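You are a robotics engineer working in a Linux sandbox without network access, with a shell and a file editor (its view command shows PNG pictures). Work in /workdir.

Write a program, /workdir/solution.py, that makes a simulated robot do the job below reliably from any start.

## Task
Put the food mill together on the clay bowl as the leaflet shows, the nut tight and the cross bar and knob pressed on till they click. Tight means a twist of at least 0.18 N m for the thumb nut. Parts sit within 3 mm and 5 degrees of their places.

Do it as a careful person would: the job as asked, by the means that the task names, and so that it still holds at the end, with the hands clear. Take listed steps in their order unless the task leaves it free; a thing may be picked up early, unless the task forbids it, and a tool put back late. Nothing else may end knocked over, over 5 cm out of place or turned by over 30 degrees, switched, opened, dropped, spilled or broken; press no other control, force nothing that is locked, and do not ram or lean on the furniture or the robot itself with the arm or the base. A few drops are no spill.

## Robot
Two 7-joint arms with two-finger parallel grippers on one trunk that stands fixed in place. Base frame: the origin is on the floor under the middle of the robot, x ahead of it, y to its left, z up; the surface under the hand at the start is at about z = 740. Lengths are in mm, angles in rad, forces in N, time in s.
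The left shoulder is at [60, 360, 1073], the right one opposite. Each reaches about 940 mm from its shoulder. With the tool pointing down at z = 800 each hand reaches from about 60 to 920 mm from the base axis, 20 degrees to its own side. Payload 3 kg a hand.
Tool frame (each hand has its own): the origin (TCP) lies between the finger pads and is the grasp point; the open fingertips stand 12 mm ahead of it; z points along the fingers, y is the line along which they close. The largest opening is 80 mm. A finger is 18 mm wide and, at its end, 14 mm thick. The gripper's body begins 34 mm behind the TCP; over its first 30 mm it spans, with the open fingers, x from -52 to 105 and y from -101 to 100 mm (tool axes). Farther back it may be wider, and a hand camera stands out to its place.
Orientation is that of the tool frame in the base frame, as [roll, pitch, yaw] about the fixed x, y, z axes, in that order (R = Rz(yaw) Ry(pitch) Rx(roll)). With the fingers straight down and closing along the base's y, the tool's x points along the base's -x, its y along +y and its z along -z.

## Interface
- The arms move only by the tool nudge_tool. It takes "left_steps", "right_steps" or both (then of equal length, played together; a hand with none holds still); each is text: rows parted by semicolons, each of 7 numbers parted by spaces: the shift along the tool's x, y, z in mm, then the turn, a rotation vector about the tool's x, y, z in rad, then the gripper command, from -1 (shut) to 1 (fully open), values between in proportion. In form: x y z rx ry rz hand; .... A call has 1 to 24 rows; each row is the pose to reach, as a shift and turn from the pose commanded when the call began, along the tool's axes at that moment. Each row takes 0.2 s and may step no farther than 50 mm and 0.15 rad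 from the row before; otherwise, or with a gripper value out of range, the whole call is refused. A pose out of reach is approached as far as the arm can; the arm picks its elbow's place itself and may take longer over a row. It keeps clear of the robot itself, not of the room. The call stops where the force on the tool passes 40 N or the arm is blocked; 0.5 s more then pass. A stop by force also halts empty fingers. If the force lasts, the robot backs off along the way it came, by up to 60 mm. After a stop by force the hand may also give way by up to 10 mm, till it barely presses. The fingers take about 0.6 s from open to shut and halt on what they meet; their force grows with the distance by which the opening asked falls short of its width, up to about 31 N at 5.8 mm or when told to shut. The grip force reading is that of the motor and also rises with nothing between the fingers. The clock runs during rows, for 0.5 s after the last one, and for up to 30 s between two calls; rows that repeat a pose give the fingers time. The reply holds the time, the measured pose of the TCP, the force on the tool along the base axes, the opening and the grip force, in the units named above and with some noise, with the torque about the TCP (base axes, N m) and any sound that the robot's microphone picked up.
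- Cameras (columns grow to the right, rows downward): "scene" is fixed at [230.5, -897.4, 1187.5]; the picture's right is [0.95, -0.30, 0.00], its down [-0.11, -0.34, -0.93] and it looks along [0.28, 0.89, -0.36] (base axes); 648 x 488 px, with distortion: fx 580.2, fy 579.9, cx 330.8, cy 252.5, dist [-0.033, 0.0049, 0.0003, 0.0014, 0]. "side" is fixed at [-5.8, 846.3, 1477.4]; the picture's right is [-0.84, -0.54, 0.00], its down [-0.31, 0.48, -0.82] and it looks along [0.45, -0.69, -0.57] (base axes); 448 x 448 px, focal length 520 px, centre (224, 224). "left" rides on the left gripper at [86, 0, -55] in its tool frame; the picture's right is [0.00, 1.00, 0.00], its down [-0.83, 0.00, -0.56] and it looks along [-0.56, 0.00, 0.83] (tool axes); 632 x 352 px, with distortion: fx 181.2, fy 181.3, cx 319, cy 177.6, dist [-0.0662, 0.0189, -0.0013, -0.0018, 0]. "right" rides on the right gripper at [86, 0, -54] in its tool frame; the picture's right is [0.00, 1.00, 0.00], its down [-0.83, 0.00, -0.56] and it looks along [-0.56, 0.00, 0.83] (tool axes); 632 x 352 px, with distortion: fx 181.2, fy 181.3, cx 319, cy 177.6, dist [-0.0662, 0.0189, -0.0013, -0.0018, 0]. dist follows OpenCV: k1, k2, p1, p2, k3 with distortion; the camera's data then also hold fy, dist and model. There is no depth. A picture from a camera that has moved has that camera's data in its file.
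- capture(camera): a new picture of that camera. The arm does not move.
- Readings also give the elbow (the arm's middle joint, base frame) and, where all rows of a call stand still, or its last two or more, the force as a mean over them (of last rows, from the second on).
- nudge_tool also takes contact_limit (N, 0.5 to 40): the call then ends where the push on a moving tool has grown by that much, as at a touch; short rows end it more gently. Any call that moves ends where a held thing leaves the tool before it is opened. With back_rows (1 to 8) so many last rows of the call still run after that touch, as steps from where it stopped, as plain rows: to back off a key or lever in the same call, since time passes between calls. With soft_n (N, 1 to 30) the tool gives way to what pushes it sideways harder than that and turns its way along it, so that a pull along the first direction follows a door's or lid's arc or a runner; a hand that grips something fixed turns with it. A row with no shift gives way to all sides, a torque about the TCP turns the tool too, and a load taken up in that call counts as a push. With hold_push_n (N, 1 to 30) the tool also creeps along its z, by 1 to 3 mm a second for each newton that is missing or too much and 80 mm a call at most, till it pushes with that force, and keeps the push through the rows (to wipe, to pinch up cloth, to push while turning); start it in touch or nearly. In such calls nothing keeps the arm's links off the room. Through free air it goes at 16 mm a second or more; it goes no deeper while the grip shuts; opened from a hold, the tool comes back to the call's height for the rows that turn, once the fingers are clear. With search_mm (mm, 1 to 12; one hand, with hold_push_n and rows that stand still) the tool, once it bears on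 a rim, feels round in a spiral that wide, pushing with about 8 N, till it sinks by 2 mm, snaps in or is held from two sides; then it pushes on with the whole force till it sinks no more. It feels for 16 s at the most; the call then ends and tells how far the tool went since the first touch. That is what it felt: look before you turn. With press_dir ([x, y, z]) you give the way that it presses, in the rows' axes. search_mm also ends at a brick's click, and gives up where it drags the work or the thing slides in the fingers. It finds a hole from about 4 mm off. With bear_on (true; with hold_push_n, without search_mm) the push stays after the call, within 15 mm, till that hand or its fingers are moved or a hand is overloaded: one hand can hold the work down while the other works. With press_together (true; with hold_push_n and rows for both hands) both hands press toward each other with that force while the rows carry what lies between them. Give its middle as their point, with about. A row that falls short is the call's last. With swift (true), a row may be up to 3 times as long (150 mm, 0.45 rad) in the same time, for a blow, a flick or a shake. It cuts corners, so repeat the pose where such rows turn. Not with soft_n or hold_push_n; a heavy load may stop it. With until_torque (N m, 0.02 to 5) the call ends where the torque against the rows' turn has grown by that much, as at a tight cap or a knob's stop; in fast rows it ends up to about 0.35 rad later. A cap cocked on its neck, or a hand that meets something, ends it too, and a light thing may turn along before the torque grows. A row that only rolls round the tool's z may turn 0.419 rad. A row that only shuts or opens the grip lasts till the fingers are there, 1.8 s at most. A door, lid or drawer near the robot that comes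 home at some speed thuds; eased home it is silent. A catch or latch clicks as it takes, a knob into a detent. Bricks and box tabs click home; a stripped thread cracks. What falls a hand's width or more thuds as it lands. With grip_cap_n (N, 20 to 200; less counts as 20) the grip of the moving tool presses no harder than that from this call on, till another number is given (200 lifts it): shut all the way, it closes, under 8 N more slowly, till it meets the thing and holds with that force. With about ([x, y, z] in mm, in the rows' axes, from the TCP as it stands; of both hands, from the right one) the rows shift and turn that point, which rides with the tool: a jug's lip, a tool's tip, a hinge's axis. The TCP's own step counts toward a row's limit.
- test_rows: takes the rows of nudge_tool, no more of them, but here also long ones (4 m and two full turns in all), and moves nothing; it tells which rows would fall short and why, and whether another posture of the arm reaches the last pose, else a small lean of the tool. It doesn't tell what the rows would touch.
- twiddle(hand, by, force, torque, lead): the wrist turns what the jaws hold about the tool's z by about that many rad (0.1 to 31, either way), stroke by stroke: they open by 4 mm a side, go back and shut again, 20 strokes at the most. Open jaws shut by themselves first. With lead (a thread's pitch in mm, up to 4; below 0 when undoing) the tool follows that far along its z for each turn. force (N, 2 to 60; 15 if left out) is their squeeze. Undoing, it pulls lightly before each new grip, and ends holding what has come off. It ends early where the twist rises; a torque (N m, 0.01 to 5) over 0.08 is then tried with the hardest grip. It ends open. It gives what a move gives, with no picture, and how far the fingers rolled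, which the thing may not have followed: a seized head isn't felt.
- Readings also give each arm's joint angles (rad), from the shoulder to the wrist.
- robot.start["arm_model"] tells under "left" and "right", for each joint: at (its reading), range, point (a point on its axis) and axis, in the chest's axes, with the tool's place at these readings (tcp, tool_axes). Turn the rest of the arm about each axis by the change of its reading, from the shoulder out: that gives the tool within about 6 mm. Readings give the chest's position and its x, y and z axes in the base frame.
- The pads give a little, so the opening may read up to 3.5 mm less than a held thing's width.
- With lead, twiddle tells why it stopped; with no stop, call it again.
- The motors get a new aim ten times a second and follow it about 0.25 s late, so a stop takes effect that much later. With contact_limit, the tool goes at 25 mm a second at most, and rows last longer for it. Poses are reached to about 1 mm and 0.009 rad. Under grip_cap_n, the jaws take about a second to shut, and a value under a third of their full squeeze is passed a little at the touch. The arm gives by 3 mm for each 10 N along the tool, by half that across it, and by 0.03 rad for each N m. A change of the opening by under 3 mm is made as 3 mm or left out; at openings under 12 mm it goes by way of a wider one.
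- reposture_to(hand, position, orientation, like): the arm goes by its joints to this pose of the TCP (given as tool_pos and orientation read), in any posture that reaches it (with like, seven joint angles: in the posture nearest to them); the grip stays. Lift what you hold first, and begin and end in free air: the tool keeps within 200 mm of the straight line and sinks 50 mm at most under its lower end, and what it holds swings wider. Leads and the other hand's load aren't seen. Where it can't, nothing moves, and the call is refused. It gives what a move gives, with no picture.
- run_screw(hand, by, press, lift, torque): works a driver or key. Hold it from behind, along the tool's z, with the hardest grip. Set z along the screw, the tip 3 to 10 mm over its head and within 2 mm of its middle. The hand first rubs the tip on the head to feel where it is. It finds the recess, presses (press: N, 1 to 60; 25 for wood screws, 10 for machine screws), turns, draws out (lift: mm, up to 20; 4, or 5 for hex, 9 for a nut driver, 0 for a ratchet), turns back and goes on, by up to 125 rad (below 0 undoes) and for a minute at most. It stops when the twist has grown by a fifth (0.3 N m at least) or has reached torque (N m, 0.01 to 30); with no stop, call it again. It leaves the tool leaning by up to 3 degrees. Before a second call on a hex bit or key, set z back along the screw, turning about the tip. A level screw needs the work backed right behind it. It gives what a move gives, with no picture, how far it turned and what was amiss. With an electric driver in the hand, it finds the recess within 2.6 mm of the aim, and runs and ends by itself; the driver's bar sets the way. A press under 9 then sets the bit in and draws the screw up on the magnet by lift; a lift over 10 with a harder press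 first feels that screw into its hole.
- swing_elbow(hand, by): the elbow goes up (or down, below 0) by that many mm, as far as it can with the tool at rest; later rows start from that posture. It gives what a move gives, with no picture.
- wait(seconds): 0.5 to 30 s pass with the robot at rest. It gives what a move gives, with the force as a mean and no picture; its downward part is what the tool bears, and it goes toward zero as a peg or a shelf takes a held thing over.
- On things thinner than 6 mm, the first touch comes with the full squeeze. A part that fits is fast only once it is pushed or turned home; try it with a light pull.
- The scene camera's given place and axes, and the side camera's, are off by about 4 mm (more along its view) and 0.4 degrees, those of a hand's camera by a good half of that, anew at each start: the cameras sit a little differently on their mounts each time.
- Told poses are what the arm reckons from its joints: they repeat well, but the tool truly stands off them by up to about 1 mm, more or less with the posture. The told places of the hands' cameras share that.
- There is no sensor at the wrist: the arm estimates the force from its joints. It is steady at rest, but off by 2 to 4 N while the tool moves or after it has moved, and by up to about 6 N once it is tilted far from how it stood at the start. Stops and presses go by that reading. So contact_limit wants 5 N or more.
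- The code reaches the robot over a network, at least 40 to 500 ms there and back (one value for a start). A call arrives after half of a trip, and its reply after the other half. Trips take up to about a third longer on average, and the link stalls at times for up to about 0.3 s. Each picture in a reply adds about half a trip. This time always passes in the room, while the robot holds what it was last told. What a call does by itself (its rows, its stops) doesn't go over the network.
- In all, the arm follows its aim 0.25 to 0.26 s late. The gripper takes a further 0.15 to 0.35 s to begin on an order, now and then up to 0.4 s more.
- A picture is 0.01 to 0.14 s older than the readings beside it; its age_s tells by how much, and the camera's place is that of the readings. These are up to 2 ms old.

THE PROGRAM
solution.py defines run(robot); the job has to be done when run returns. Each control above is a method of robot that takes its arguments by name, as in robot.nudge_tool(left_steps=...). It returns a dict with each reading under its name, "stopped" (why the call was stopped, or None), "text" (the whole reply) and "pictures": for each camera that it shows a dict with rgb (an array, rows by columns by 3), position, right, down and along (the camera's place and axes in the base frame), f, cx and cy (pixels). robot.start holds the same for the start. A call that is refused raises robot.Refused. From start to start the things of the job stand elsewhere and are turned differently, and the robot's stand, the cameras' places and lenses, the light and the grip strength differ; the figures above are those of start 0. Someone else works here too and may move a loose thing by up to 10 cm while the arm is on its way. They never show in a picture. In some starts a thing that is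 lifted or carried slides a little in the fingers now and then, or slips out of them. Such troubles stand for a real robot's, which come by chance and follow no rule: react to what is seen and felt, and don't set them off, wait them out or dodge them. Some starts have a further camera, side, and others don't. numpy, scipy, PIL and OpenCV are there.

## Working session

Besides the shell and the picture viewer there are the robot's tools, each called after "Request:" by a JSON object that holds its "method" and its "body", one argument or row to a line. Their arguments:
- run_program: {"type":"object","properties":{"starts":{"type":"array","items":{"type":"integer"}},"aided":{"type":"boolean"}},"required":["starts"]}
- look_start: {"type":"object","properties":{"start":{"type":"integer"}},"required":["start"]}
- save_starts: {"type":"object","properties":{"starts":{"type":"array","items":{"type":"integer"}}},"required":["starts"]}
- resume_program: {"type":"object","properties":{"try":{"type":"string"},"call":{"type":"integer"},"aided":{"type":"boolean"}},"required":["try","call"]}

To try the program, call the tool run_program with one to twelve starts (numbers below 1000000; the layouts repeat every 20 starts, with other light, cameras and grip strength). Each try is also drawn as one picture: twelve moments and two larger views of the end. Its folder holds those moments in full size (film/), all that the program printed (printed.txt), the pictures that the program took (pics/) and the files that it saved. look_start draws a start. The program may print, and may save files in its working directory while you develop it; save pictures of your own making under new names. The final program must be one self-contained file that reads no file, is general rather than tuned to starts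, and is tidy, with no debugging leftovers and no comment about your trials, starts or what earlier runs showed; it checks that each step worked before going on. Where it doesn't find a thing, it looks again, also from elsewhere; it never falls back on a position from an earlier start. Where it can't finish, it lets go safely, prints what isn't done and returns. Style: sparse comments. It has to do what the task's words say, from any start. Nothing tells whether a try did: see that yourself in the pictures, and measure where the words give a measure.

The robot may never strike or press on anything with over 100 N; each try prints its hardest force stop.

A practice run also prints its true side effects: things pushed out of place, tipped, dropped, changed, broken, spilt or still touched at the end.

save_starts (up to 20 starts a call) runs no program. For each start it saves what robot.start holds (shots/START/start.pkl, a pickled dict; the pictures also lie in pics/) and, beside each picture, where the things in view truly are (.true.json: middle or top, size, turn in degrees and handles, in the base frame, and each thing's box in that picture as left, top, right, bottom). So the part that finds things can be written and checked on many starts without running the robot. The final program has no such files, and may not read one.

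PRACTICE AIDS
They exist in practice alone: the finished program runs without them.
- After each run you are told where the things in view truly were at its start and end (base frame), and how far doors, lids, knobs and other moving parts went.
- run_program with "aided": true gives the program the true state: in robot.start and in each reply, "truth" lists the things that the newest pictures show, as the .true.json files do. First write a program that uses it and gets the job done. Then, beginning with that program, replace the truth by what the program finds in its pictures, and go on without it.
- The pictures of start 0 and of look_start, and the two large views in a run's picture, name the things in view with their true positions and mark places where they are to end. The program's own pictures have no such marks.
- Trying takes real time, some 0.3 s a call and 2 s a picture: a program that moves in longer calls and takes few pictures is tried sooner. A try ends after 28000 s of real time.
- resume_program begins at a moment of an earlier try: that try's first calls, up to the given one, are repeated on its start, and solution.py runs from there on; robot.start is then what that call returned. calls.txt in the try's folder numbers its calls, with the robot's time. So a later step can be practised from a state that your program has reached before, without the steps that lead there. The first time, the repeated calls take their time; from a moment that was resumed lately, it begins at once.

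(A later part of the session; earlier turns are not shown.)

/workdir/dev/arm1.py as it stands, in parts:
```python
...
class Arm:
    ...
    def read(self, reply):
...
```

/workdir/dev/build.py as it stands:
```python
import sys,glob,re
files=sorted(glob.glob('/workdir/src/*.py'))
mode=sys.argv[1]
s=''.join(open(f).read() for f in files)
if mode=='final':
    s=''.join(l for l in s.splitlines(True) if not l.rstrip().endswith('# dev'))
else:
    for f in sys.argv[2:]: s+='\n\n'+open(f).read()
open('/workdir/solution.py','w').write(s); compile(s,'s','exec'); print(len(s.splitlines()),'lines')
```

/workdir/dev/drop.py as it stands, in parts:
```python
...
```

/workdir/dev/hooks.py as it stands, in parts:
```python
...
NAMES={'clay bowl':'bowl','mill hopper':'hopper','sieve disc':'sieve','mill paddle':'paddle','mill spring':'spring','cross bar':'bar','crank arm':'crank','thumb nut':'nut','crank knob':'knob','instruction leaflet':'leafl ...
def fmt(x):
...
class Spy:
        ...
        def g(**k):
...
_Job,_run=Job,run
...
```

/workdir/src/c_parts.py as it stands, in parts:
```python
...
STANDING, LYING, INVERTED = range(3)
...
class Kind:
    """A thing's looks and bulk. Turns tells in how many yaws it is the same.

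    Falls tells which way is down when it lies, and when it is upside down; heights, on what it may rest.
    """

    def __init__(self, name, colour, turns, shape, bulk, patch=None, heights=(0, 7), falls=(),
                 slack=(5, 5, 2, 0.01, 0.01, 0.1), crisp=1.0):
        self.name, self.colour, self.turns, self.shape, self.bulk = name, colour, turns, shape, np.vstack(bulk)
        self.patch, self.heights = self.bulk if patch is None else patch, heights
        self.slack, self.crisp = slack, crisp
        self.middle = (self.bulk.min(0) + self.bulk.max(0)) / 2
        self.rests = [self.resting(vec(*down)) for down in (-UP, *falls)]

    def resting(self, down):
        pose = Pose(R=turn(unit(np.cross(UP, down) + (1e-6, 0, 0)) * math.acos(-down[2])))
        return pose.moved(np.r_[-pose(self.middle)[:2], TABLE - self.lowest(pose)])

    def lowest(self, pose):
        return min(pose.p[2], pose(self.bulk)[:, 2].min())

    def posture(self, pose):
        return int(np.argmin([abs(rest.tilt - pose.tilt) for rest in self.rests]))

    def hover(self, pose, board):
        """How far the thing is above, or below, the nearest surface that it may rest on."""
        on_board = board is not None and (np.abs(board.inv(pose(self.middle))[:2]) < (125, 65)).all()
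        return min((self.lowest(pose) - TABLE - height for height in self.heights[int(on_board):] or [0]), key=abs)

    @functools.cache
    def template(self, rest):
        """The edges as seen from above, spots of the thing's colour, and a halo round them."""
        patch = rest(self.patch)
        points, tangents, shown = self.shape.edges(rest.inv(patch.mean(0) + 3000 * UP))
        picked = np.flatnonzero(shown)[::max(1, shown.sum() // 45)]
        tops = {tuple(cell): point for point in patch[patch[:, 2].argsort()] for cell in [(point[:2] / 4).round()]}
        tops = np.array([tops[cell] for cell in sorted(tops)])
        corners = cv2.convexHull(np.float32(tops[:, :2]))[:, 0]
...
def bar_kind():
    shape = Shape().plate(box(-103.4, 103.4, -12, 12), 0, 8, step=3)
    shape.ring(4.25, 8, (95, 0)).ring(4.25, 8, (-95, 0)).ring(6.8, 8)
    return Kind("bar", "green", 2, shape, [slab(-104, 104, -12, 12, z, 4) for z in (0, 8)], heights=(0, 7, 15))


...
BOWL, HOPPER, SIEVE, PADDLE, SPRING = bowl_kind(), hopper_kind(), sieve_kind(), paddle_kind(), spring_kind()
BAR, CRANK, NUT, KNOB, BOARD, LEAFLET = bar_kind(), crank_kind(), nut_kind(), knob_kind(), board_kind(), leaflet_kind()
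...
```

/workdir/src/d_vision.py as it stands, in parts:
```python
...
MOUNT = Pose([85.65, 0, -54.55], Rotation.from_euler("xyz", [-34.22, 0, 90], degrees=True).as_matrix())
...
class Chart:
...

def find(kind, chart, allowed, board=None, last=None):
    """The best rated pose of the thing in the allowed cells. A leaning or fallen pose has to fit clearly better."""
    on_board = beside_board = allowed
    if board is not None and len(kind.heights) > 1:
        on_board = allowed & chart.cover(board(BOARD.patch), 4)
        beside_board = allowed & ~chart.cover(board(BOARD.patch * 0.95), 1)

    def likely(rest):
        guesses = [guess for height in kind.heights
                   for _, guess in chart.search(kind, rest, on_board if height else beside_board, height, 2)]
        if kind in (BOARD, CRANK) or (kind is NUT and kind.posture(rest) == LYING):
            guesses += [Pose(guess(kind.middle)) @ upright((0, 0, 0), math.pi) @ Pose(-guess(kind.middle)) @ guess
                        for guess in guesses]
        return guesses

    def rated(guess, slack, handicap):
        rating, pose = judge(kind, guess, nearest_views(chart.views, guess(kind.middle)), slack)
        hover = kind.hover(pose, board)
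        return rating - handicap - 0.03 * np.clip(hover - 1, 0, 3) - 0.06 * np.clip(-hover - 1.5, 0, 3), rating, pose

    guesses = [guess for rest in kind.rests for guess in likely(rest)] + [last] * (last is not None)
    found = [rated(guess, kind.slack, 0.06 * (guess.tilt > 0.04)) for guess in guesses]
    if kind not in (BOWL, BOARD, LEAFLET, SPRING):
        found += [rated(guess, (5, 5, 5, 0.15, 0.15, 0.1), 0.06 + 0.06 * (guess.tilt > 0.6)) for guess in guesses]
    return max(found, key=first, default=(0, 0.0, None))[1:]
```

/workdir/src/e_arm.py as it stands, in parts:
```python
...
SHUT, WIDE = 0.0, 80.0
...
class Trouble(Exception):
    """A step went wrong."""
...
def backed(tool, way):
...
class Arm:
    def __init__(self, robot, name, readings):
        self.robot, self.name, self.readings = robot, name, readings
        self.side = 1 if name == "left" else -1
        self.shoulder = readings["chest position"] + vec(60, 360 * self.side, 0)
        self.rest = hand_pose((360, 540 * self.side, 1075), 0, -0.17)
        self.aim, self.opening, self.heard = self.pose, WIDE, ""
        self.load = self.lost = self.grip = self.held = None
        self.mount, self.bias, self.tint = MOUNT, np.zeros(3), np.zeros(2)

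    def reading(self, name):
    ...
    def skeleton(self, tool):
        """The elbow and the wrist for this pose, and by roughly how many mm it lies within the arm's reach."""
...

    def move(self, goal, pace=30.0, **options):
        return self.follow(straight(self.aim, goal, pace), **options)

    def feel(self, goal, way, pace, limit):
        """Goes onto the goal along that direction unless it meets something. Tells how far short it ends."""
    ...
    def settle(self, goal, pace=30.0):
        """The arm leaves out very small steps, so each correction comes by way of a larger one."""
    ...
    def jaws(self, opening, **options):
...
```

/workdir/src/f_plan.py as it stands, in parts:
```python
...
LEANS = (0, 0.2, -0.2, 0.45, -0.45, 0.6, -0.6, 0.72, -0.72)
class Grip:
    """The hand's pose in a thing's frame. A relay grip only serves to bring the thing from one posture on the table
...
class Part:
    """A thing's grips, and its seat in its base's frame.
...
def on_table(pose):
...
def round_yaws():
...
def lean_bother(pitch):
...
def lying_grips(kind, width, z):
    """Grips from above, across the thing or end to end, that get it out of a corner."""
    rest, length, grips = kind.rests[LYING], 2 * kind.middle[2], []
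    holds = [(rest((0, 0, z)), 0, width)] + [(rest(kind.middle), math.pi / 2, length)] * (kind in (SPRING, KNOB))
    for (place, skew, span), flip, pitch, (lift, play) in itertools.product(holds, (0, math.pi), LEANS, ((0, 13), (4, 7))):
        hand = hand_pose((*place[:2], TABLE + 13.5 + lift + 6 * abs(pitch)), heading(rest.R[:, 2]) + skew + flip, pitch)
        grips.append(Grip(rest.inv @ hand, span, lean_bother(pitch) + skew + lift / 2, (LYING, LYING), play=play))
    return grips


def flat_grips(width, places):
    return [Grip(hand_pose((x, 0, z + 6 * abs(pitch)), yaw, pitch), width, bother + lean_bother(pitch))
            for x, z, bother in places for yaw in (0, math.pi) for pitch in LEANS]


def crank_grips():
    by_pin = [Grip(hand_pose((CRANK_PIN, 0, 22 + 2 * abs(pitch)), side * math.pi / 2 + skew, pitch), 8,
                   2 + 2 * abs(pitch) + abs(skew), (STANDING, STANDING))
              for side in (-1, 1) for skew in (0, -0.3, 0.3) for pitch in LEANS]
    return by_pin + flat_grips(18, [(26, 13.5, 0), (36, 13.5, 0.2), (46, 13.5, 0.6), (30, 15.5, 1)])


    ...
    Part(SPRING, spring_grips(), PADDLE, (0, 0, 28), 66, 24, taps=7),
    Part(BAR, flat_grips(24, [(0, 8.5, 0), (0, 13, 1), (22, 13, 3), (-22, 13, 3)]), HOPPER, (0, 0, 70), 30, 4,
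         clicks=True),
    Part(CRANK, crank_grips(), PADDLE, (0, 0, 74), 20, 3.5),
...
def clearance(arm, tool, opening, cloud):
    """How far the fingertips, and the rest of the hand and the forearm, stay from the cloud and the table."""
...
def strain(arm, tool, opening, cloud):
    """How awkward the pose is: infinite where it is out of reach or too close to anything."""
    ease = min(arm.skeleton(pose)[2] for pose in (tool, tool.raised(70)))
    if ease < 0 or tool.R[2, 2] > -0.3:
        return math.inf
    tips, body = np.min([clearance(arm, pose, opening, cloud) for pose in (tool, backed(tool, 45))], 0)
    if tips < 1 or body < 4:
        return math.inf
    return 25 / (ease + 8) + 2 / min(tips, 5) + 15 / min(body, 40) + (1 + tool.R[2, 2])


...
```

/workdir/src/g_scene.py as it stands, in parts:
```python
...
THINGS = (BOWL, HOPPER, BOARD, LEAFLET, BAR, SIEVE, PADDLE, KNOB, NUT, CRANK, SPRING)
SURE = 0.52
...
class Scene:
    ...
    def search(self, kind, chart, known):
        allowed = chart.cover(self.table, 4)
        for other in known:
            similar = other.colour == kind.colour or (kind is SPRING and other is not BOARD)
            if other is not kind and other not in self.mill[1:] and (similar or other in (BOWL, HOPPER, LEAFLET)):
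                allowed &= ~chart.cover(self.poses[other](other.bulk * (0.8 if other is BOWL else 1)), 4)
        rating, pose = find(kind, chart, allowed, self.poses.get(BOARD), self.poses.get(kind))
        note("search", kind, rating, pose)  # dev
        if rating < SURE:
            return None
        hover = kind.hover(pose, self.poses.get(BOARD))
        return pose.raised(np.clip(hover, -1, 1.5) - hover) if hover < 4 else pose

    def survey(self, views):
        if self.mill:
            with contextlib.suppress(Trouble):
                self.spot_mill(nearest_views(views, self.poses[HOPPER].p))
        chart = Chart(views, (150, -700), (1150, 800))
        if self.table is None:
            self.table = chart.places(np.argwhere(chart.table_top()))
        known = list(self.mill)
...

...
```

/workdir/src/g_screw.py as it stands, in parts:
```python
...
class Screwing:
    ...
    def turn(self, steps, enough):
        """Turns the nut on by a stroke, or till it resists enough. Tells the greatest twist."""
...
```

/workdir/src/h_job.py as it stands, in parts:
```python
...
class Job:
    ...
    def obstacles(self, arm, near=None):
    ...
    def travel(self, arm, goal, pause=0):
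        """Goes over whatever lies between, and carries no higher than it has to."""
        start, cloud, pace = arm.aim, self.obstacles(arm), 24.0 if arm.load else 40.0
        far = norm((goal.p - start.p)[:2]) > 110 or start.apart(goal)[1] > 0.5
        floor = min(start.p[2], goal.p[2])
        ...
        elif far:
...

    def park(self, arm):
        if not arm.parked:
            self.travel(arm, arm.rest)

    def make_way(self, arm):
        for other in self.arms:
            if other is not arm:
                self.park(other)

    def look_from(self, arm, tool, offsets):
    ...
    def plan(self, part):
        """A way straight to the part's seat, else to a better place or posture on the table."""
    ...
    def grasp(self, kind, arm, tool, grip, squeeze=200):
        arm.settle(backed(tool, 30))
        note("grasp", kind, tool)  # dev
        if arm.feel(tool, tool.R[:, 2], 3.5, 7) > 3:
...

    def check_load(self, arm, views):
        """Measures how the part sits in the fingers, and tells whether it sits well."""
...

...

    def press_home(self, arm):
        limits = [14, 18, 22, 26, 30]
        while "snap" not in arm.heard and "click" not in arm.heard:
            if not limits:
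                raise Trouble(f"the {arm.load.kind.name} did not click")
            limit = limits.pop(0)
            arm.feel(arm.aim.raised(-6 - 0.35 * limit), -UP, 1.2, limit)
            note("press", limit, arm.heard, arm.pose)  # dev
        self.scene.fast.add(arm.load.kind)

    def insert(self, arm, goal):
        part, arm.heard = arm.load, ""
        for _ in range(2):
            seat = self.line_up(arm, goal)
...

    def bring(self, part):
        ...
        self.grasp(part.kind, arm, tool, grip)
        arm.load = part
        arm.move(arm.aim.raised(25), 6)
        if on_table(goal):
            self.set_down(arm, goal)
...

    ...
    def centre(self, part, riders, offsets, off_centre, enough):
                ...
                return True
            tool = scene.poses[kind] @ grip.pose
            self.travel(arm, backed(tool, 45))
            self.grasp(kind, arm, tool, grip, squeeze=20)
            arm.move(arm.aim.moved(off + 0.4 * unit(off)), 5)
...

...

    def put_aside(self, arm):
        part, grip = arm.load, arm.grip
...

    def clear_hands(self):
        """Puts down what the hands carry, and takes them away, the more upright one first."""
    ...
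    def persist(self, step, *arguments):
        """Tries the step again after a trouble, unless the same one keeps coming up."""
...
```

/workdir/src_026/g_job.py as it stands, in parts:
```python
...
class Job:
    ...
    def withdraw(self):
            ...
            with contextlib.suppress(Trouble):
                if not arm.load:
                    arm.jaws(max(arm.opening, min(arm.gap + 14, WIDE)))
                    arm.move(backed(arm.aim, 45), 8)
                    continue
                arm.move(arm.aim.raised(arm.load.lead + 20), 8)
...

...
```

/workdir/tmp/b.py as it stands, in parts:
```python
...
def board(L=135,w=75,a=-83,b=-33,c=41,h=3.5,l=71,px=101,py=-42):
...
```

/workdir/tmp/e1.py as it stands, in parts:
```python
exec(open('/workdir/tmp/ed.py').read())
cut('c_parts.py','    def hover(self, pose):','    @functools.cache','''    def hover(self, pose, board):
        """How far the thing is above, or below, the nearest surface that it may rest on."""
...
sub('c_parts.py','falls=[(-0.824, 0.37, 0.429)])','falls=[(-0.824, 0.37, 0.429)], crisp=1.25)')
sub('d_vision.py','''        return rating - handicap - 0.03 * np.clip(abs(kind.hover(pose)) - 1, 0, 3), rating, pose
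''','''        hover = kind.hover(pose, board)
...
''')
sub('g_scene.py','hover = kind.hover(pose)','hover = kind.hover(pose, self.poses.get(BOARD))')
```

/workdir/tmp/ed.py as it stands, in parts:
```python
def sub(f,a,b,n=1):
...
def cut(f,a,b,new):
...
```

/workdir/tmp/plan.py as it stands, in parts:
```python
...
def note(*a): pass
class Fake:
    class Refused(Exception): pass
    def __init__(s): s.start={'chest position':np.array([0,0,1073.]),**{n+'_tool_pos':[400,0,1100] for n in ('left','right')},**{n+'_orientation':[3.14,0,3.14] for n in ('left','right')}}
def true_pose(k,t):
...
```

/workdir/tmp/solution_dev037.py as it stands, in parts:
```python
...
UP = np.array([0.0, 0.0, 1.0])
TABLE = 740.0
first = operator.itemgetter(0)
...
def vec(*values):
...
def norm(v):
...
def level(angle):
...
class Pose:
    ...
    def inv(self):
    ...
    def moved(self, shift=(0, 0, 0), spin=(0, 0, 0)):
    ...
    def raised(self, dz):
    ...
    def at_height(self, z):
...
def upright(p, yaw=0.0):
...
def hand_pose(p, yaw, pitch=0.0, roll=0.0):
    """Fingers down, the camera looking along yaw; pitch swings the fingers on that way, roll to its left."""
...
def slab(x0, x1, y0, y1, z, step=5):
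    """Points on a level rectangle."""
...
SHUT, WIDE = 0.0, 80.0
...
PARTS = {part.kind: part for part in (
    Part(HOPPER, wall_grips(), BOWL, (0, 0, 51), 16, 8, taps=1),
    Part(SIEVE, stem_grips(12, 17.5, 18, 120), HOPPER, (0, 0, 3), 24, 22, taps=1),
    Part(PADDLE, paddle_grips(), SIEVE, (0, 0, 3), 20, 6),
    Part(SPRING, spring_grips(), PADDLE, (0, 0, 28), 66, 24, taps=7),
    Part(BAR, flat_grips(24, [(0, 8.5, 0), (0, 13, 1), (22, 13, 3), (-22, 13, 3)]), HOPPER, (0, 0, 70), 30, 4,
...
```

```bash
cd /workdir && (python3 tmp/plan.py 0 1 2 3 4 5 6 7 8 9 > tmp/p_old_a.txt 2>&1 & python3 tmp/plan.py 10 11 12 13 14 15 16 17 18 19 > tmp/p_old_b.txt 2>&1; wait); cat tmp/p_old_a.txt tmp/p_old_b.txt; cat > tmp/e2.py <<'EOF'
exec(open('/workdir/tmp/ed.py').read())
# leaning bar
cut('c_parts.py','    """A thing\'s looks and bulk.','    def resting(self, down):','''    """A thing's looks and bulk. Turns tells in how many yaws it is the same.

    Falls tells which way is down when it lies, and when it is upside down; heights, on what it may rest;
    leans, how steeply it may lean on something.
    """

    def __init__(self, name, colour, turns, shape, bulk, patch=None, heights=(0, 7), falls=(), leans=(),
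                 slack=(5, 5, 2, 0.01, 0.01, 0.1), crisp=1.0):
        self.name, self.colour, self.turns, self.shape, self.bulk = name, colour, turns, shape, np.vstack(bulk)
        self.patch, self.heights = self.bulk if patch is None else patch, heights
        self.slack, self.crisp = slack, crisp
        self.middle = (self.bulk.min(0) + self.bulk.max(0)) / 2
        self.rests = [self.resting(vec(*down)) for down in (-UP, *falls)]
        self.leans = [self.resting(turn([0, side * lean, 0]) @ -UP) for lean in leans for side in (-1, 1)]

''')
cut('c_parts.py','    def hover(self, pose, board):','    @functools.cache','''    def hover(self, pose, board):
        """How far the thing is above, or below, the nearest surface that it may rest on."""
        foot = min(pose(self.bulk), key=operator.itemgetter(2))
        on_board = board is not None and (np.abs(board.inv(foot)[:2]) < (125, 65)).all()
        return min((self.lowest(pose) - TABLE - height for height in self.heights[int(on_board):] or [0]), key=abs)

''')
sub('c_parts.py','''    return Kind("bar", "green", 2, shape, [slab(-104, 104, -12, 12, z, 4) for z in (0, 8)], heights=(0, 7, 15))''',
'''    bulk = [slab(-104, 104, -12, 12, z, 4) for z in (0, 8)]
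    return Kind("bar", "green", 2, shape, bulk, heights=(0, 7, 15), leans=(0.2, 0.42, 0.64))''')
sub('d_vision.py','def find(kind, chart, allowed, board=None, last=None):','def find(kind, rests, chart, allowed, board, last):')
sub('d_vision.py','for rest in kind.rests for guess in likely(rest)]','for rest in rests for guess in likely(rest)]')
cut('g_scene.py','        rating, pose = find(kind, chart, allowed','    def survey(self, views):','''        board = self.poses.get(BOARD)
        for rests in filter(None, (kind.rests, kind.leans)):
            rating, pose = find(kind, rests, chart, allowed, board, self.poses.get(kind))
            note("search", kind, rating, pose)  # dev
            if rating >= SURE:
                hover = kind.hover(pose, board)
                return pose.raised(np.clip(hover, -1, 1.5) - hover) if hover < 4 else pose
        return None

''')
# grips
sub('f_plan.py','* (kind in (SPRING, KNOB))','* (kind is not PADDLE)')
cut('f_plan.py','def flat_grips(width, places):','def crank_grips():','''def flat_grips(width, places, relay=None):
    return [Grip(hand_pose((x, 0, z + 6 * abs(pitch)), yaw, pitch), width, bother + lean_bother(pitch), relay)
            for x, z, bother in places for yaw in (0, math.pi) for pitch in LEANS]


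def bar_grips():
    return (flat_grips(24, [(0, 8.5, 0), (0, 13, 1), (22, 13, 3), (-22, 13, 3)])
            + flat_grips(24, [(x, 12.5, abs(x) / 20) for x in (-85, -55, 55, 85)], (STANDING, STANDING)))


''')
sub('f_plan.py','''    Part(BAR, flat_grips(24, [(0, 8.5, 0), (0, 13, 1), (22, 13, 3), (-22, 13, 3)]), HOPPER, (0, 0, 70), 30, 4,
         clicks=True),''','''    Part(BAR, bar_grips(), HOPPER, (0, 0, 70), 30, 4, clicks=True),''')
cut('f_plan.py','    tips, body = np.min([clearance','    return 25 / (ease + 8)','''    tips = body = math.inf
    for pose in (tool, *(backed(tool, 45).raised(above) for above in (0, 45, 90))):
        tips, body = np.minimum((tips, body), clearance(arm, pose, opening, cloud))
        if tips < 1 or body < 4:
            return math.inf
''')
# elbow
sub('e_arm.py','''        self.aim, self.opening, self.heard = self.pose, WIDE, ""
''','''        self.posture = self.reading("joint angles")
        self.aim, self.opening, self.heard = self.pose, WIDE, ""
''')
sub('e_arm.py','''    def move(self, goal, pace=30.0, **options):''','''    def lift_elbow(self):
        """The elbow drifts down as the hand goes about, and would end up against the trunk."""
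        if self.reading("elbow")[2] < self.skeleton(self.pose)[0][2] - 40:
            with contextlib.suppress(self.robot.Refused):
                self.readings.update(self.robot.swing_elbow(hand=self.name, by=300))
                self.aim = self.pose
                note("elbow", self.name, self.reading("elbow"))  # dev

    def unwind(self, goal):
        """Goes by the joints, into a posture like that of the start."""
        try:
            self.readings.update(self.robot.reposture_to(
                hand=self.name, position=goal.p.tolist(), like=self.posture.tolist(),
                orientation=Rotation.from_matrix(goal.R).as_euler("xyz").tolist()))
        except self.robot.Refused:
            raise Trouble(f"the {self.name} arm is stuck") from None
        self.aim = self.pose

    def move(self, goal, pace=30.0, **options):''')
sub('h_job.py','''        start, cloud, pace = arm.aim, self.obstacles(arm), 24.0 if arm.load else 40.0
''','''        if not arm.load:
            arm.lift_elbow()
        start, cloud, pace = arm.aim, self.obstacles(arm), 24.0 if arm.load else 40.0
''')
sub('h_job.py','''        if not arm.parked:
            self.travel(arm, arm.rest)

''','''        try:
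            if not arm.parked:
                self.travel(arm, arm.rest)
        except OutOfReach:
            arm.unwind(arm.aim.at_height(arm.rest.p[2]))
            self.travel(arm, arm.rest)

''')
sub('h_job.py','''        arm.settle(backed(tool, 30))
        note("grasp"''','''        if norm(arm.aim.p - backed(tool, 45).p) > 10:
            self.travel(arm, backed(tool, 45))
        arm.settle(backed(tool, 30))
        note("grasp"''')
sub('h_job.py','''            tool = scene.poses[kind] @ grip.pose
            self.travel(arm, backed(tool, 45))
            self.grasp(kind, arm, tool, grip, squeeze=20)''','''            self.grasp(kind, arm, scene.poses[kind] @ grip.pose, grip, squeeze=20)''')
# lift
sub('h_job.py','''    def check_load(self, arm, views):''','''    def lift(self, arm):
        """Lifts the load. From under something that hangs over it, it is drawn out sideways first."""
        start, pose = arm.aim, arm.aim @ arm.held
        load, cloud = pose(arm.load.kind.bulk[::2]), self.obstacles(arm, start.p)
        cloud = cloud[cloud[:, 2] > load[:, 2].min() + 3]
        tree = KDTree(cloud)

        def room(shift):
            steps = [shift / 2 + 8 * UP] + [shift + z * UP for z in range(16, 150, 8)]
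            gaps = [min(tree.query(load + step, distance_upper_bound=8)[0].min() - 4,
                        *clearance(arm, start.moved(step), arm.gap, cloud)) for step in steps]
            return min(*gaps, 3) - 0.02 * norm(shift)

        if on_table(pose) and room(0 * UP) < 0.5:
            shift = max((way * level(a) for way in (0, 15, 30, 50, 75) for a in round_yaws()[::2]), key=room)
            note("lift", arm.load.kind, shift, room(0 * UP), room(shift))  # dev
            arm.move(start.moved(shift + 16 * UP), 5)
        arm.move(arm.aim.raised(25), 6)

    def check_load(self, arm, views):''')
sub('h_job.py','''        arm.load = part
        arm.move(arm.aim.raised(25), 6)
''','''        arm.load = part
        self.lift(arm)
''')
# turn over
cut('h_job.py','    def press_home(self, arm):','    def insert(self, arm, goal):','''    def press_home(self, arm):
        kind, limits = arm.load.kind, [14, 18, 22, 26, 30]
        while "snap" not in arm.heard and "click" not in arm.heard:
            if not limits:
                if kind is BAR:
                    self.turn_over(arm)
                raise Trouble(f"the {kind.name} did not click")
            limit = limits.pop(0)
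            arm.feel(arm.aim.raised(-6 - 0.35 * limit), -UP, 1.2, limit)
            note("press", limit, arm.heard, arm.pose)  # dev
        self.scene.fast.add(kind)

''')
sub('h_job.py','''    def put_aside(self, arm):''','''    def turn_over(self, giver):
        """The cross bar looks the same from both sides but clicks only one way up. The other hand takes its underside."""
        part, taker = giver.load, next(arm for arm in self.arms if arm is not giver)
        giver.move(giver.aim.raised(part.lead + 20), 8)
        self.travel(giver, hand_pose((500, 0, 1050), -giver.side * math.pi / 2, math.pi / 2))
        flipped = giver.pose @ giver.held @ Pose(2 * part.kind.middle * UP, turn([math.pi, 0, 0]))
        grip = min((grip for grip in part.grips if norm(flipped(grip.pose.p) - giver.pose.p) > 45),
                   key=lambda grip: grip.bother - 10 * (flipped @ grip.pose).R[2, 0])
        taker.opening = grip.opening
        self.travel(taker, backed(flipped @ grip.pose, 90))
        taker.move(backed(flipped @ grip.pose, 45))
        self.grasp(part.kind, taker, flipped @ grip.pose, grip)
        giver.jaws(giver.grip.opening)
        taker.load = part
        giver.move(backed(giver.aim, 90), 15)

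    def put_aside(self, arm):''')
s=open('/workdir/tmp/plan.py').read()
s=s.replace("**{n+'_orientation'","**{n+'_joint angles':[0]*7 for n in ('left','right')},**{n+'_orientation'")
open('/workdir/tmp/plan.py','w').write(s)
EOF
python3 tmp/e2.py; sed -i 's/for run,k in (.*/for run,k in ((\x27042_start72\x27,\x27bar\x27),):/' tmp/l4.py; python3 tmp/l4.py | tail -5; (python3 tmp/plan.py 0 1 2 3 4 5 6 7 8 9 > tmp/p_a.txt 2>&1 & python3 tmp/plan.py 10 11 12 13 14 15 16 17 18 19 > tmp/p_b.txt 2>&1; wait); cat tmp/p_a.txt tmp/p_b.txt
```

```text
0 yaw 285 26s: hopL(2) sieR(4) padR(4) sprL(3) barR(3) craR>tab(6,11s) craR(2) nutR(2) knoR(2) mill barL(2)
1 yaw 105 41s: hopL(3) sieR(4) padL(4) sprR(3) barL(3) craR(3) nutR(2) knoR(3) mill barR(2)
2 yaw 255 22s: BARRED craL p-0.2>tab(7,3s) yaw 90 23s: hopL(3) sieR(4) padR(4) sprR(3) barL(3) craR(2) nutR(2) knoR p-0.5(5) mill barR(1)
3 yaw 285 15s: hopL(4) sieL(4) padL p-0.2(5) sprL(3) barL p0.2(4) craL(4) nutR p0.2(4) knoR p0.2(3) mill barL(1)
4 yaw 255 9s: hopL(3) sieL(5) padR p-0.2(6) sprL p-1.2>tab(7,5s) sprL(3) barL(3) craR p0.2(4) nutL p0.2(4) knoR(3) mill barL(1)
5 yaw 105 35s: hopL(2) sieR(4) padR(4) sprR p0.2(5) barL(3) craL(2) nutR(2) knoR(2) mill barR(1)
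6 yaw 300 21s: BARRED padL p-0.6>tab(12,8s) yaw 105 36s: hopL(2) sieL(4) padL(4) sprR(3) barR(3) craR p-0.5(7) nutR(2) knoR(2) mill barR(2)
7 yaw 255 7s: hopL(4) sieL(5) padL(5) sprL(3) barR p0.2(6) craL p-0.5(6) nutR p0.2(4) knoR(3) mill barL(2)
8 yaw 105 22s: hopL(3) sieR(4) padR(4) sprL(3) barR(3) craR(2) nutL(2) knoR(2) mill barR(1)
9 yaw 270 17s: hopL(3) sieL(5) padR(4) sprL(3) barL(5) craL(3) nutR(2) knoR(2) mill barL(1)
10 yaw 270 17s: hopL(3) sieR(7) padL(4) sprL(3) barL p0.2(3) craL(2) nutL(2) knoL(2) mill barL(1)
11 yaw 90 26s: hopL(3) sieR(4) padR(4) sprR(3) barL(3) craL p0.2(5) nutR p0.2(4) knoR(2) mill barR(1)
12 yaw 270 24s: hopL(3) sieL(5) padR(4) sprR(3) barL(3) craR(3) nutR(2) knoR(2) mill barL(1)
13 yaw 255 24s: hopL(3) sieL(4) padL(4) sprR p0.2(4) barL(4) craL(2) nutL(2) knoR(2) mill barL(1)
14 yaw 270 45s: hopL(3) sieR(4) padL(4) sprR(4) barR(3) craL(2) nutR(2) knoR(2) mill barL(1)
15 yaw 105 38s: hopL(3) sieL(4) padR(4) sprR p0.2(3) barR(3) craR(2) nutR(2) knoL(2) mill barR(1)
16 yaw 90 25s: hopL(3) sieR(4) padR(4) sprL(3) barL(3) craR(2) nutR(2) knoR(2) mill barR(1)
17 yaw 270 22s: hopL(3) sieL(4) padL(4) sprL(3) barL p0.2(3) craR>tab(7,13s) craL(2) nutR(3) knoL(2) mill barL(1)
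18 yaw 285 20s: hopL(3) sieL(4) padL(4) sprL(3) barL(3) craR(3) nutR(2) knoR(2) mill barL(2)
19 yaw 270 15s: hopL(3) sieL(4) padL(5) sprL(3) barL(3) craR(3) nutR(3) knoR(2) mill barL(1)
   g (515.5 0.3 817.1 y101.3 t36.7) -> (517.4 0.2 815.9 y95.0 t39.7) sup 0.20 col 0.29 hover -2.3 5
   g (511.5 -27.7 817.1 y101.3 t36.7) -> (513.1 -28.4 816.6 y98.7 t37.2) sup 0.29 col 0.36 hover -1.2 5
   g (526.0 -38.0 740.0 y0.0 t0.0) -> (519.0 -38.2 743.9 y-2.0 t7.3) sup 0.13 col 0.02 hover -0.3 5
   g (526.5 -34.7 784.0 y94.4 t25.2) -> (526.5 -34.7 784.0 y94.4 t25.2) sup 0.71 col 0.91 hover -0.6 0.0
True
Still running in the background as job /tmp/bash_jobs.1000/88ab6e587c9c (pid 1600).
```

```bash
cd /workdir && cat tmp/p_a.txt tmp/p_b.txt; cat >> dev/drop.py <<'EOF'
EOF
cat > dev/fast.py <<'EOF'
def _tighten(self): self.scene.fast.add(NUT); self.scene.poses[NUT]=self.scene.poses[NUT]
_Job.tighten=_tighten
_Job.centre_mill=lambda self: None
EOF
cat > dev/x6.py <<'EOF'
def run(robot):
    job=JOB[0]=_Job(Spy(robot)); F=open('x.txt','w')
    print(open('/dev/null').read(),{k:v for k,v in robot.start.items() if k.endswith(('pos','gap'))},file=F)
EOF
grep -n '#35[0-9]\|#34[5-9]' runs/041_start66/log.txt | cut -c1-220; grep -v '^      \.' runs/041_start66/log.txt | sed -n '1,200p' | cut -c1-200 | tail -50; cat dev/x3.py
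```

```text
0 yaw 285 33s: hopL(2) sieR(4) padR(4,2s) sprL(3) barR(3) craR>tab(6,11s) craR(2) nutR(2) knoR(2) mill barL(2)
1 yaw 105 42s: hopL(3) sieR(4) padL(4) sprR(3) barL(3) craR(3) nutR(2) knoR(3) mill barR(2)
2 yaw 255 22s: BARRED craL p-0.2>tab(7,4s) yaw 90 28s: hopL(3) sieR(4) padR(4) sprR(3) barL(3) craR(2) nutR(2) knoR p-0.5(5) mill barR(1)
3 yaw 285 17s: hopL(4) sieL(4) padL p-0.2(5) sprL(3) barL p0.2(4) craL(4) nutR p0.2(4) knoR p0.2(3) mill barL(1)
4 yaw 255 10s: hopL(3) sieL(5) padR p-0.2(6) sprL p-1.2>tab(7,6s) sprL(3,2s) barL(3) craR p0.2(4) nutL p0.2(4) knoR(3,2s) mill barL(1)
5 yaw 105 32s: hopL(2) sieR(4) padR(4) sprR p0.2(5) barL(3) craL(2) nutR(2,2s) knoR(2) mill barR(1)
6 yaw 300 22s: BARRED padL p-0.6>tab(12,12s) yaw 105 44s: hopL(2) sieL(4) padL(4,2s) sprR(3) barR(3) craR p-0.5(7) nutR(2) knoR(2) mill barR(2)
7 yaw 255 9s: hopL(4) sieL(5) padL(5) sprL(3) barR p0.2(6) craL p-0.5(6) nutR p0.2(4) knoR(3) mill barL(2)
8 yaw 105 34s: hopL(3) sieR(4) padR(4,2s) sprL(3,2s) barR(3) craR(2) nutL(2) knoR(2) mill barR(1)
9 yaw 270 27s: hopL(3) sieL(5) padR(4,2s) sprL(3,2s) barL(5) craL(3) nutR(2) knoR(2) mill barL(1)
10 yaw 270 15s: hopL(3) sieR(7) padL(4) sprL(3) barL p0.2(3) craL(2) nutL(2) knoL(2,3s) mill barL(1)
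11 yaw 90 31s: hopL(3) sieR(4) padR(4) sprR(3) barL(3) craL p0.2(5) nutR p0.2(4) knoR(2,2s) mill barR(1)
12 yaw 270 29s: hopL(3) sieL(5) padR(4,2s) sprR(3) barL(3) craR(3) nutR(2) knoR(2) mill barL(1)
13 yaw 255 31s: hopL(3) sieL(4) padL(4) sprR p0.2(4) barL(4) craL(2) nutL(2) knoR(2,2s) mill barL(1)
14 yaw 270 45s: hopL(3) sieR(4) padL(4) sprR(4) barR(3) craL(2) nutR(2) knoR(2) mill barL(1)
15 yaw 105 41s: hopL(3) sieL(4) padR(4,2s) sprR p0.2(3) barR(3) craR(2) nutR(2) knoL(2,2s) mill barR(1)
16 yaw 90 35s: hopL(3) sieR(4) padR(4,2s) sprL(3) barL(3) craR(2) nutR(2) knoR(2) mill barR(1)
17 yaw 270 27s: hopL(3) sieL(4) padL(4) sprL(3,2s) barL p0.2(3) craR>tab(7,14s) craL(2) nutR(3) knoL(2,3s) mill barL(1)
18 yaw 285 29s: hopL(3) sieL(4) padL(4,2s) sprL(3,2s) barL(3) craR(3) nutR(2) knoR(2) mill barL(2)
19 yaw 270 22s: hopL(3) sieL(4) padL(5) sprL(3) barL(3) craR(3) nutR(3) knoR(2) mill barL(1)
337:      .  730.0 #345 r n4 (645.7 -4.7 921.5 y104.9 t-0.0,0.1) err 1.0 0.002 gap 23.1 F[0.4, 0.6, -0.3]  
338: 730.0 #346 hold bar (-22.6 0.0 12.5 y0.0 t0.0,-0.0) [0.67 (-22.7 -0.1 12.6 y0.1 t-0.1,0.1)] [0.71 (-23.4 -0.2 12.9 y0.1 t-0.2,0.0)] 
339: 730.0 #346 mill hopper 0.66 (638.3 16.6 791.1 y105.2 t0.1,0.0)  TRUE(637.9 18.0 791 y105 t0)
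340: 730.0 #346 refine paddle 0.65 (639.3 16.2 797.0 y-74.5 t-0.0,-0.1)  TRUE(639.0 17.0 797 y105 t0)
341: 730.0 #346 seat bar (638.8 16.4 861.1 y105.2 t0.0,0.0) (644.7 -5.5 873.7 y105.3 t-0.1,0.1)  TRUE(640.0 18.0 909 y-75 t179)
342:      .  732.8 #347 r n2 (644.9 -5.3 921.4 y105.4 t-0.1,0.1) err 0.4 0.002 gap 23.1 F[1.0, 0.6, -1.0]  
343:      .  734.0 #348 r n2 (645.0 -6.0 906.8 y105.3 t-0.3,0.4) err 1.1 0.007 gap 23.1 F[0.4, 0.3, -0.3]  
344:      .  735.0 #349 r n2 (644.5 -5.6 907.8 y105.5 t-0.3,-0.3) err 0.2 0.007 gap 23.1 F[-0.2, -0.4, 0.1]  
345:      .  736.1 #350 r n2 (644.7 -5.1 908.0 y105.3 t-0.1,0.1) err 0.5 0.002 gap 23.1 F[1.3, -0.8, -0.5]  
346:      .  740.8 #351 r n20 (644.3 -4.7 873.7 y105.4 t-0.0,0.1) err 1.7 0.002 gap 23.1 F[0.2, -1.0, 5.3] {'contact_limit': 9} 
347: 740.8 #351 down bar [0.00 0.00 0.00] -0.03  TRUE(640.0 18.0 909 y-75 t179)
348:      .  743.1 #352 r n10 (644.2 -4.7 873.6 y105.3 t0.0,0.1) err 12.3 0.003 gap 23.1 F[0.2, -0.5, 1.0] {'contact_limit': 14} ["stopped in row 8 (right hand): the force on the tool changed by as much as was asked; the
349: 743.1 #352 press 14  (644.2 -4.7 873.6 y105.3 t0.0,0.1) 
350:      .  745.9 #353 r n11 (644.3 -4.7 873.5 y105.3 t0.0,0.1) err 12.2 0.003 gap 23.1 F[0.8, -0.2, 1.0] {'contact_limit': 18} ["stopped in row 10 (right hand): the force on the tool changed by as much as was asked; th
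351: 745.9 #353 press 18  (644.3 -4.7 873.5 y105.3 t0.0,0.1) 
352:      .  748.9 #354 r n12 (644.3 -4.7 873.4 y105.4 t-0.1,0.1) err 13.6 0.002 gap 23.1 F[1.7, -0.7, -0.5] {'contact_limit': 22} ["stopped in row 12 (right hand): the force on the tool changed by as much as was asked; 
353: 748.9 #354 press 22  (644.3 -4.7 873.4 y105.4 t-0.1,0.1) 
354:      .  752.2 #355 r n13 (644.5 -4.6 873.3 y105.3 t-0.1,0.1) err 15.0 0.002 gap 23.1 F[1.4, -1.1, 1.1] {'contact_limit': 26} ["stopped in row 13 (right hand): the force on the tool changed by as much as was asked; t
355: 752.2 #355 press 26  (644.5 -4.6 873.3 y105.3 t-0.1,0.1) 
356:      .  755.7 #356 r n14 (644.5 -4.8 873.2 y105.3 t-0.1,0.1) err 16.4 0.002 gap 23.1 F[0.4, -0.1, 2.0] {'contact_limit': 30} ["stopped in row 14 (right hand): the force on the tool changed by as much as was asked; t
357: 755.7 #356 press 30  (644.5 -4.8 873.2 y105.3 t-0.1,0.1) 
358: 755.7 #356 TROUBLE the bar did not click 
359:      .  757.8 #357 r n7 (644.6 -5.1 922.7 y105.3 t-0.1,0.1) err 0.6 0.002 gap 23.1 F[-0.1, -0.4, -3.1]  
360:      .  763.1 #358 r n21 (463.2 191.1 787.1 y60.2 t0.0,0.2) err 0.9 0.002 gap 23.1 F[1.7, -0.2, -0.1]  
361: 763.1 #359 hold bar (-22.6 -0.1 12.6 y0.1 t0.0,0.1) [0.75 (-23.1 -0.1 12.8 y0.1 t0.4,0.1)] [0.71 (-23.6 -0.2 13.0 y0.1 t0.2,-1.1)] 
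 899.5 #413 press 26  (639.8 18.6 874.6 y-75.3 t-0.1,-0.6) 
 903.1 #414 press 30  (639.6 18.8 874.5 y-75.3 t-0.1,-0.6) 
 903.1 #414 TROUBLE the bar did not click 
 913.5 #418 hold bar (-0.7 0.0 13.7 y179.9 t0.0,-0.2) [0.68 (-0.6 0.1 13.4 y-179.8 t-0.2,-0.2)] [0.69 (-2.2 0.1 14.2 y-179.8 t0.1,-0.2)] 
 976.9 #445 mill hopper 0.50 (637.6 18.4 791.5 y104.9 t-0.2,-0.1)  TRUE(638.9 18.0 791 y105 t0)
 976.9 #445 search board 1.15 (500.8 -237.1 739.5 y-84.9 t0.1,-0.4)  TRUE(502.0 -238.0 740 y-85 t0)
 976.9 #445 search leaflet 0.93 (944.3 -333.2 741.8 y-87.4 t0.1,-0.0)  TRUE(948.0 -333.0 740 y-87 t0)
 976.9 #445 search bar 1.03 (474.3 213.8 738.8 y-0.1 t-0.2,0.2)  TRUE(476.0 212.0 740 y180 t180)
 976.9 #445 search knob 1.04 (675.5 -432.9 739.6 y-0.0 t-0.2,0.1)  TRUE(677.0 -433.0 740 y36 t0)
 976.9 #445 search nut 0.87 (795.0 -388.5 739.3 y-0.0 t-0.1,-0.0)  TRUE(796.0 -389.0 740 y-118 t0)
 976.9 #445 search crank 0.80 (654.2 -122.4 739.2 y-23.0 t-0.0,-0.4)  TRUE(657.0 -122.8 740 y-23 t0)
 976.9 #445 options bar 69 [[3.80 left] [3.80 left]] 
1006.5 #452 search bar 1.15 (475.2 212.2 740.2 y-0.5 t0.2,-0.0)  TRUE(476.0 212.0 740 y180 t180)
1010.4 #455 grasp bar (475.2 212.2 753.2 y-0.5 t0.2,-0.0)  TRUE(476.0 212.0 740 y180 t180)
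1025.9 #464 hold bar (-0.1 0.0 12.8 y0.0 t-0.2,-0.0) [0.73 (-0.5 -0.0 13.0 y0.1 t-0.0,-0.1)] [0.74 (-1.7 -0.0 13.8 y0.0 t0.4,-1.3)] 
1025.9 #464 mill hopper 0.75 (639.4 18.7 792.3 y104.6 t-0.1,-0.0)  TRUE(638.9 18.0 791 y105 t0)
1025.9 #464 refine paddle 0.71 (640.1 19.2 798.3 y-75.1 t-0.0,-0.1)  TRUE(640.0 18.0 797 y105 t0)
1025.9 #464 seat bar (639.7 19.0 862.3 y-75.4 t0.0,0.0) (639.6 19.4 875.3 y-75.3 t-0.2,0.1)  TRUE(637.0 18.0 909 y105 t180)
1036.3 #469 down bar [0.00 0.00 0.00] 8.92  TRUE(637.0 18.0 909 y105 t180)
1039.7 #471 down bar [1.20 0.00 0.00] 4.82  TRUE(637.0 18.0 909 y105 t180)
1042.8 #473 down bar [0.60 1.04 0.00] -0.28  TRUE(637.0 18.0 909 y105 t180)
1045.0 #474 press 14  (640.0 20.5 874.3 y-76.0 t-0.4,-0.3) 
1047.5 #475 press 18  (640.0 20.5 874.3 y-76.1 t-0.4,-0.1) 
1050.1 #476 press 22  (640.3 20.4 874.2 y-76.1 t-0.4,-0.1) 
1053.2 #477 press 26  (640.5 20.2 874.1 y-76.1 t-0.4,-0.1) 
1056.7 #478 press 30  (640.5 20.0 874.0 y-76.0 t-0.4,-0.1) 
1056.7 #478 TROUBLE the bar did not click 
1066.0 #482 hold bar (-0.5 -0.0 13.0 y0.1 t-0.1,-0.1) [0.82 (-0.6 0.0 12.6 y0.4 t-0.1,-0.2)] [0.84 (-0.6 -0.1 12.5 y0.4 t-0.1,-1.4)] 
1119.1 #507 mill hopper 0.51 (638.3 19.9 791.5 y104.0 t-0.1,-0.1)  TRUE(639.8 19.7 791 y104 t0)
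1119.1 #507 search board 1.16 (500.8 -237.2 739.4 y-85.0 t0.0,-0.4)  TRUE(502.0 -238.0 740 y-85 t0)
1119.1 #507 search leaflet 0.92 (944.4 -333.2 741.4 y-87.4 t0.1,-0.0)  TRUE(948.0 -333.0 740 y-87 t0)
1119.1 #507 search bar 1.07 (473.9 212.0 739.2 y0.2 t-0.3,0.1)  TRUE(475.0 211.0 774 y180 t180)
1119.1 #507 search knob 1.14 (676.0 -433.0 739.0 y-0.0 t-0.1,0.0)  TRUE(677.0 -433.0 740 y36 t0)
1119.1 #507 search nut 0.86 (795.3 -388.7 738.8 y-0.0 t-0.1,-0.0)  TRUE(796.0 -389.0 740 y-118 t0)
1119.1 #507 search crank 0.78 (654.4 -122.2 739.8 y-23.2 t0.0,-0.5)  TRUE(657.0 -122.8 740 y-23 t0)
1119.1 #507 options bar 68 [[3.70 left] [3.80 right]] 
1162.6 #516 search bar 1.06 (475.9 210.0 740.1 y0.1 t-0.2,-0.2)  TRUE(475.0 211.0 774 y180 t180)
1166.6 #519 grasp bar (475.8 210.0 753.1 y-179.9 t-0.2,-0.2)  TRUE(475.0 211.0 774 y180 t180)
1184.1 #529 hold bar (-0.3 0.0 12.8 y180.0 t0.0,-0.0) [0.74 (-0.3 -0.0 12.9 y-179.9 t0.0,-0.2)] [0.75 (-1.7 -0.0 13.7 y180.0 t0.4,-1.1)] 
1184.1 #529 mill hopper 0.75 (640.2 20.3 792.2 y103.7 t-0.0,-0.1)  TRUE(639.8 19.7 791 y104 t0)
1184.1 #529 refine paddle 0.69 (640.9 20.8 798.2 y-75.7 t-0.0,-0.1)  TRUE(641.0 20.0 797 y104 t0)
1184.1 #529 seat bar (640.5 20.5 862.2 y103.7 t0.0,0.0) (640.4 20.8 875.1 y-76.2 t-0.2,-0.0)  TRUE(638.0 21.0 909 y-76 t180)
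1193.9 #533 down bar [0.00 0.00 0.00] -0.49  TRUE(638.0 21.0 909 y-76 t180)
1196.1 #534 press 14  (640.2 20.2 874.6 y-76.3 t-0.2,-0.2) 
1198.6 #535 press 18  (640.2 20.2 874.5 y-76.3 t-0.2,-0.2) 
1201.4 #536 press 22  (640.4 20.1 874.4 y-76.3 t-0.3,-0.2) 
1204.4 #537 press 26  (640.7 20.0 874.4 y-76.3 t-0.2,-0.2) 
1207.8 #538 press 30  (640.8 19.8 874.3 y-76.3 t-0.3,-0.2) 
1207.8 #538 TROUBLE the bar did not click 
1218.3 #542 hold bar (-0.3 -0.0 12.9 y-179.9 t-0.1,-0.2) [0.71 (-0.8 0.1 12.8 y-179.8 t-0.4,-0.2)] [0.70 (-0.4 0.2 12.5 y-179.8 t-0.4,0.9)] 
def run(robot):
    job=JOB[0]=_Job(Spy(robot)); H,T=job.arms
    T.opening,H.opening=33,13
    shaft=vec(534.3,32.7,797.8); towards=math.radians(90.6)
    wrench=holding_poses(shaft,towards)[1]; out=level(towards)
    F=open('x.txt','w')
    def rel():
        r=robot.capture(camera='right'); t={x['name'].split()[-1]:x for x in r['truth']}
        return '%d'%wrap(t['arm']['yaw']-t['paddle']['yaw'],90)
    s=Screwing(H,T,wrench,out)
    for cyc,(less,pre) in enumerate(((0,.1),(.25,.1),(.5,.1),(.75,.1),(1.0,.1),(1.2,.1),(0.1,.1),(.4,.1),(.6,.1),(.9,.1))):
        s.strokes=26; o=[]
        for k in range(2):
            s.take(-STROKE); T.roll(-2*STROKE+less*k, until_torque=0.6); T.jaws(33)
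        H.jaws(SHUT, grip_cap_n=20); twist=0
        while twist<CLAMPING:
            s.take(STROKE-BACK_ROLL); o.append('| '+rel())
            T.roll(-BACK_ROLL-pre); o.append(rel())
            T.roll(pre); o.append(rel())
            s.push(4); o.append(rel())
            twist=s.turn(6,CLAMPING); o.append(rel()+' (%.2f)'%twist)
            s.push(-4); T.jaws(33)
        H.jaws(13)
        print(cyc,less,pre,' '.join(o),'END',rel(),file=F,flush=True)
```

```bash
cd /workdir && cat > dev/restore.py <<'EOF'
def restore(job,run,call,mill):
    L=pickle.load(open(f'/workdir/runs/{run}/log.pkl','rb')); sc=job.scene
    for a in job.arms:
        m,a.bias,a.tint=L[-1]['arms'][a.name]; a.mount=Pose(m,MOUNT.R); a.posture=vec(0,-.16,0,2.14,0,1.16,0)
    for e in L:
        if e['tag']=='pic' and e['n']<=call:
            for t in e['truth'] or []: TRUTH[NAMES[t['name']]]=t
    sc.table=pickle.load(open('/workdir/tmp/scene%d.pkl'%(int(run.split('start')[1])%20),'rb'))[1]
    for k in THINGS:
        t=TRUTH[k.name]; R=turn(np.radians(t['yaw'])*UP); p=vec(*t['centre'])-R@k.middle; p[2]=t['foot_top_z'][0]; sc.poses[k]=Pose(p,R)
    sc.mill=mill; sc.hopper_yaw=sc.poses[HOPPER].yaw
    print({k.name:fmt(p) for k,p in sc.poses.items()},file=OUT)
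EOF
cat > dev/x6.py <<'EOF'
def run(robot):
    job=JOB[0]=_Job(Spy(robot)); L,R=job.arms
    restore(job,'041_start66',356,[BOWL,HOPPER,SIEVE,PADDLE,SPRING])
    R.load=PARTS[BAR]; R.grip=[g for g in R.load.grips if norm(g.pose.p-(-22,0,13))<.1][0]; R.held=R.grip.pose.inv; R.opening=SHUT
    job.scene.poses[BAR]=upright((400,-200,755))
    job.turn_over(R); job.clear_hands(); job.persist(job.mount,PARTS[BAR]); job.clear_hands()
EOF
python3 dev/build.py dev dev/hooks.py dev/restore.py dev/x6.py
```

```text
2038 lines
```

Request:
{"method": "resume_program", "body": {
  "try": "runs/041_start66",
  "call": 356,
  "aided": true
}}

```text
start 66: the program ran to its end; ended at 895 s after 62 calls; force stops 0; side effects: none; picture: runs/047_start66/film.png
truly, at the start (base frame, mm): clay bowl middle [638.0, 16.0, 781.0], turned -89.0 degrees; mill hopper middle [621.0, 342.0, 780.0], turned -151.0 degrees; sieve disc middle [466.0, 51.0, 750.0], turned 180.0 degrees; mill paddle middle [868.0, 26.0, 786.0], turned 151.0 degrees; mill spring middle [683.0, -314.0, 757.0], turned -28.0 degrees; crank arm middle [687.0, -136.0, 753.0], turned -23.0 degrees; cross bar middle [541.0, -214.0, 759.0], turned -85.0 degrees; thumb nut middle [796.0, -389.0, 747.0], turned -118.0 degrees; crank knob middle [677.0, -433.0, 759.0], turned 36.0 degrees; wide drying board middle [502.0, -238.0, 748.0], turned -85.0 degrees
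truly, at the end (base frame, mm): clay bowl middle [638.0, 16.0, 781.0], turned -89.0 degrees; mill hopper middle [680.0, 30.0, 832.0], turned 105.0 degrees; sieve disc middle [640.0, 18.0, 805.0], turned 44.0 degrees; mill paddle middle [640.0, 18.0, 843.0], turned 105.0 degrees; mill spring middle [641.0, 18.0, 843.0], turned 105.0 degrees; crank arm middle [688.0, -136.0, 753.0], turned -23.0 degrees; cross bar middle [639.0, 19.0, 865.0], turned 105.0 degrees; thumb nut middle [796.0, -389.0, 747.0], turned -118.0 degrees; crank knob middle [677.0, -433.0, 759.0], turned 36.0 degrees
```

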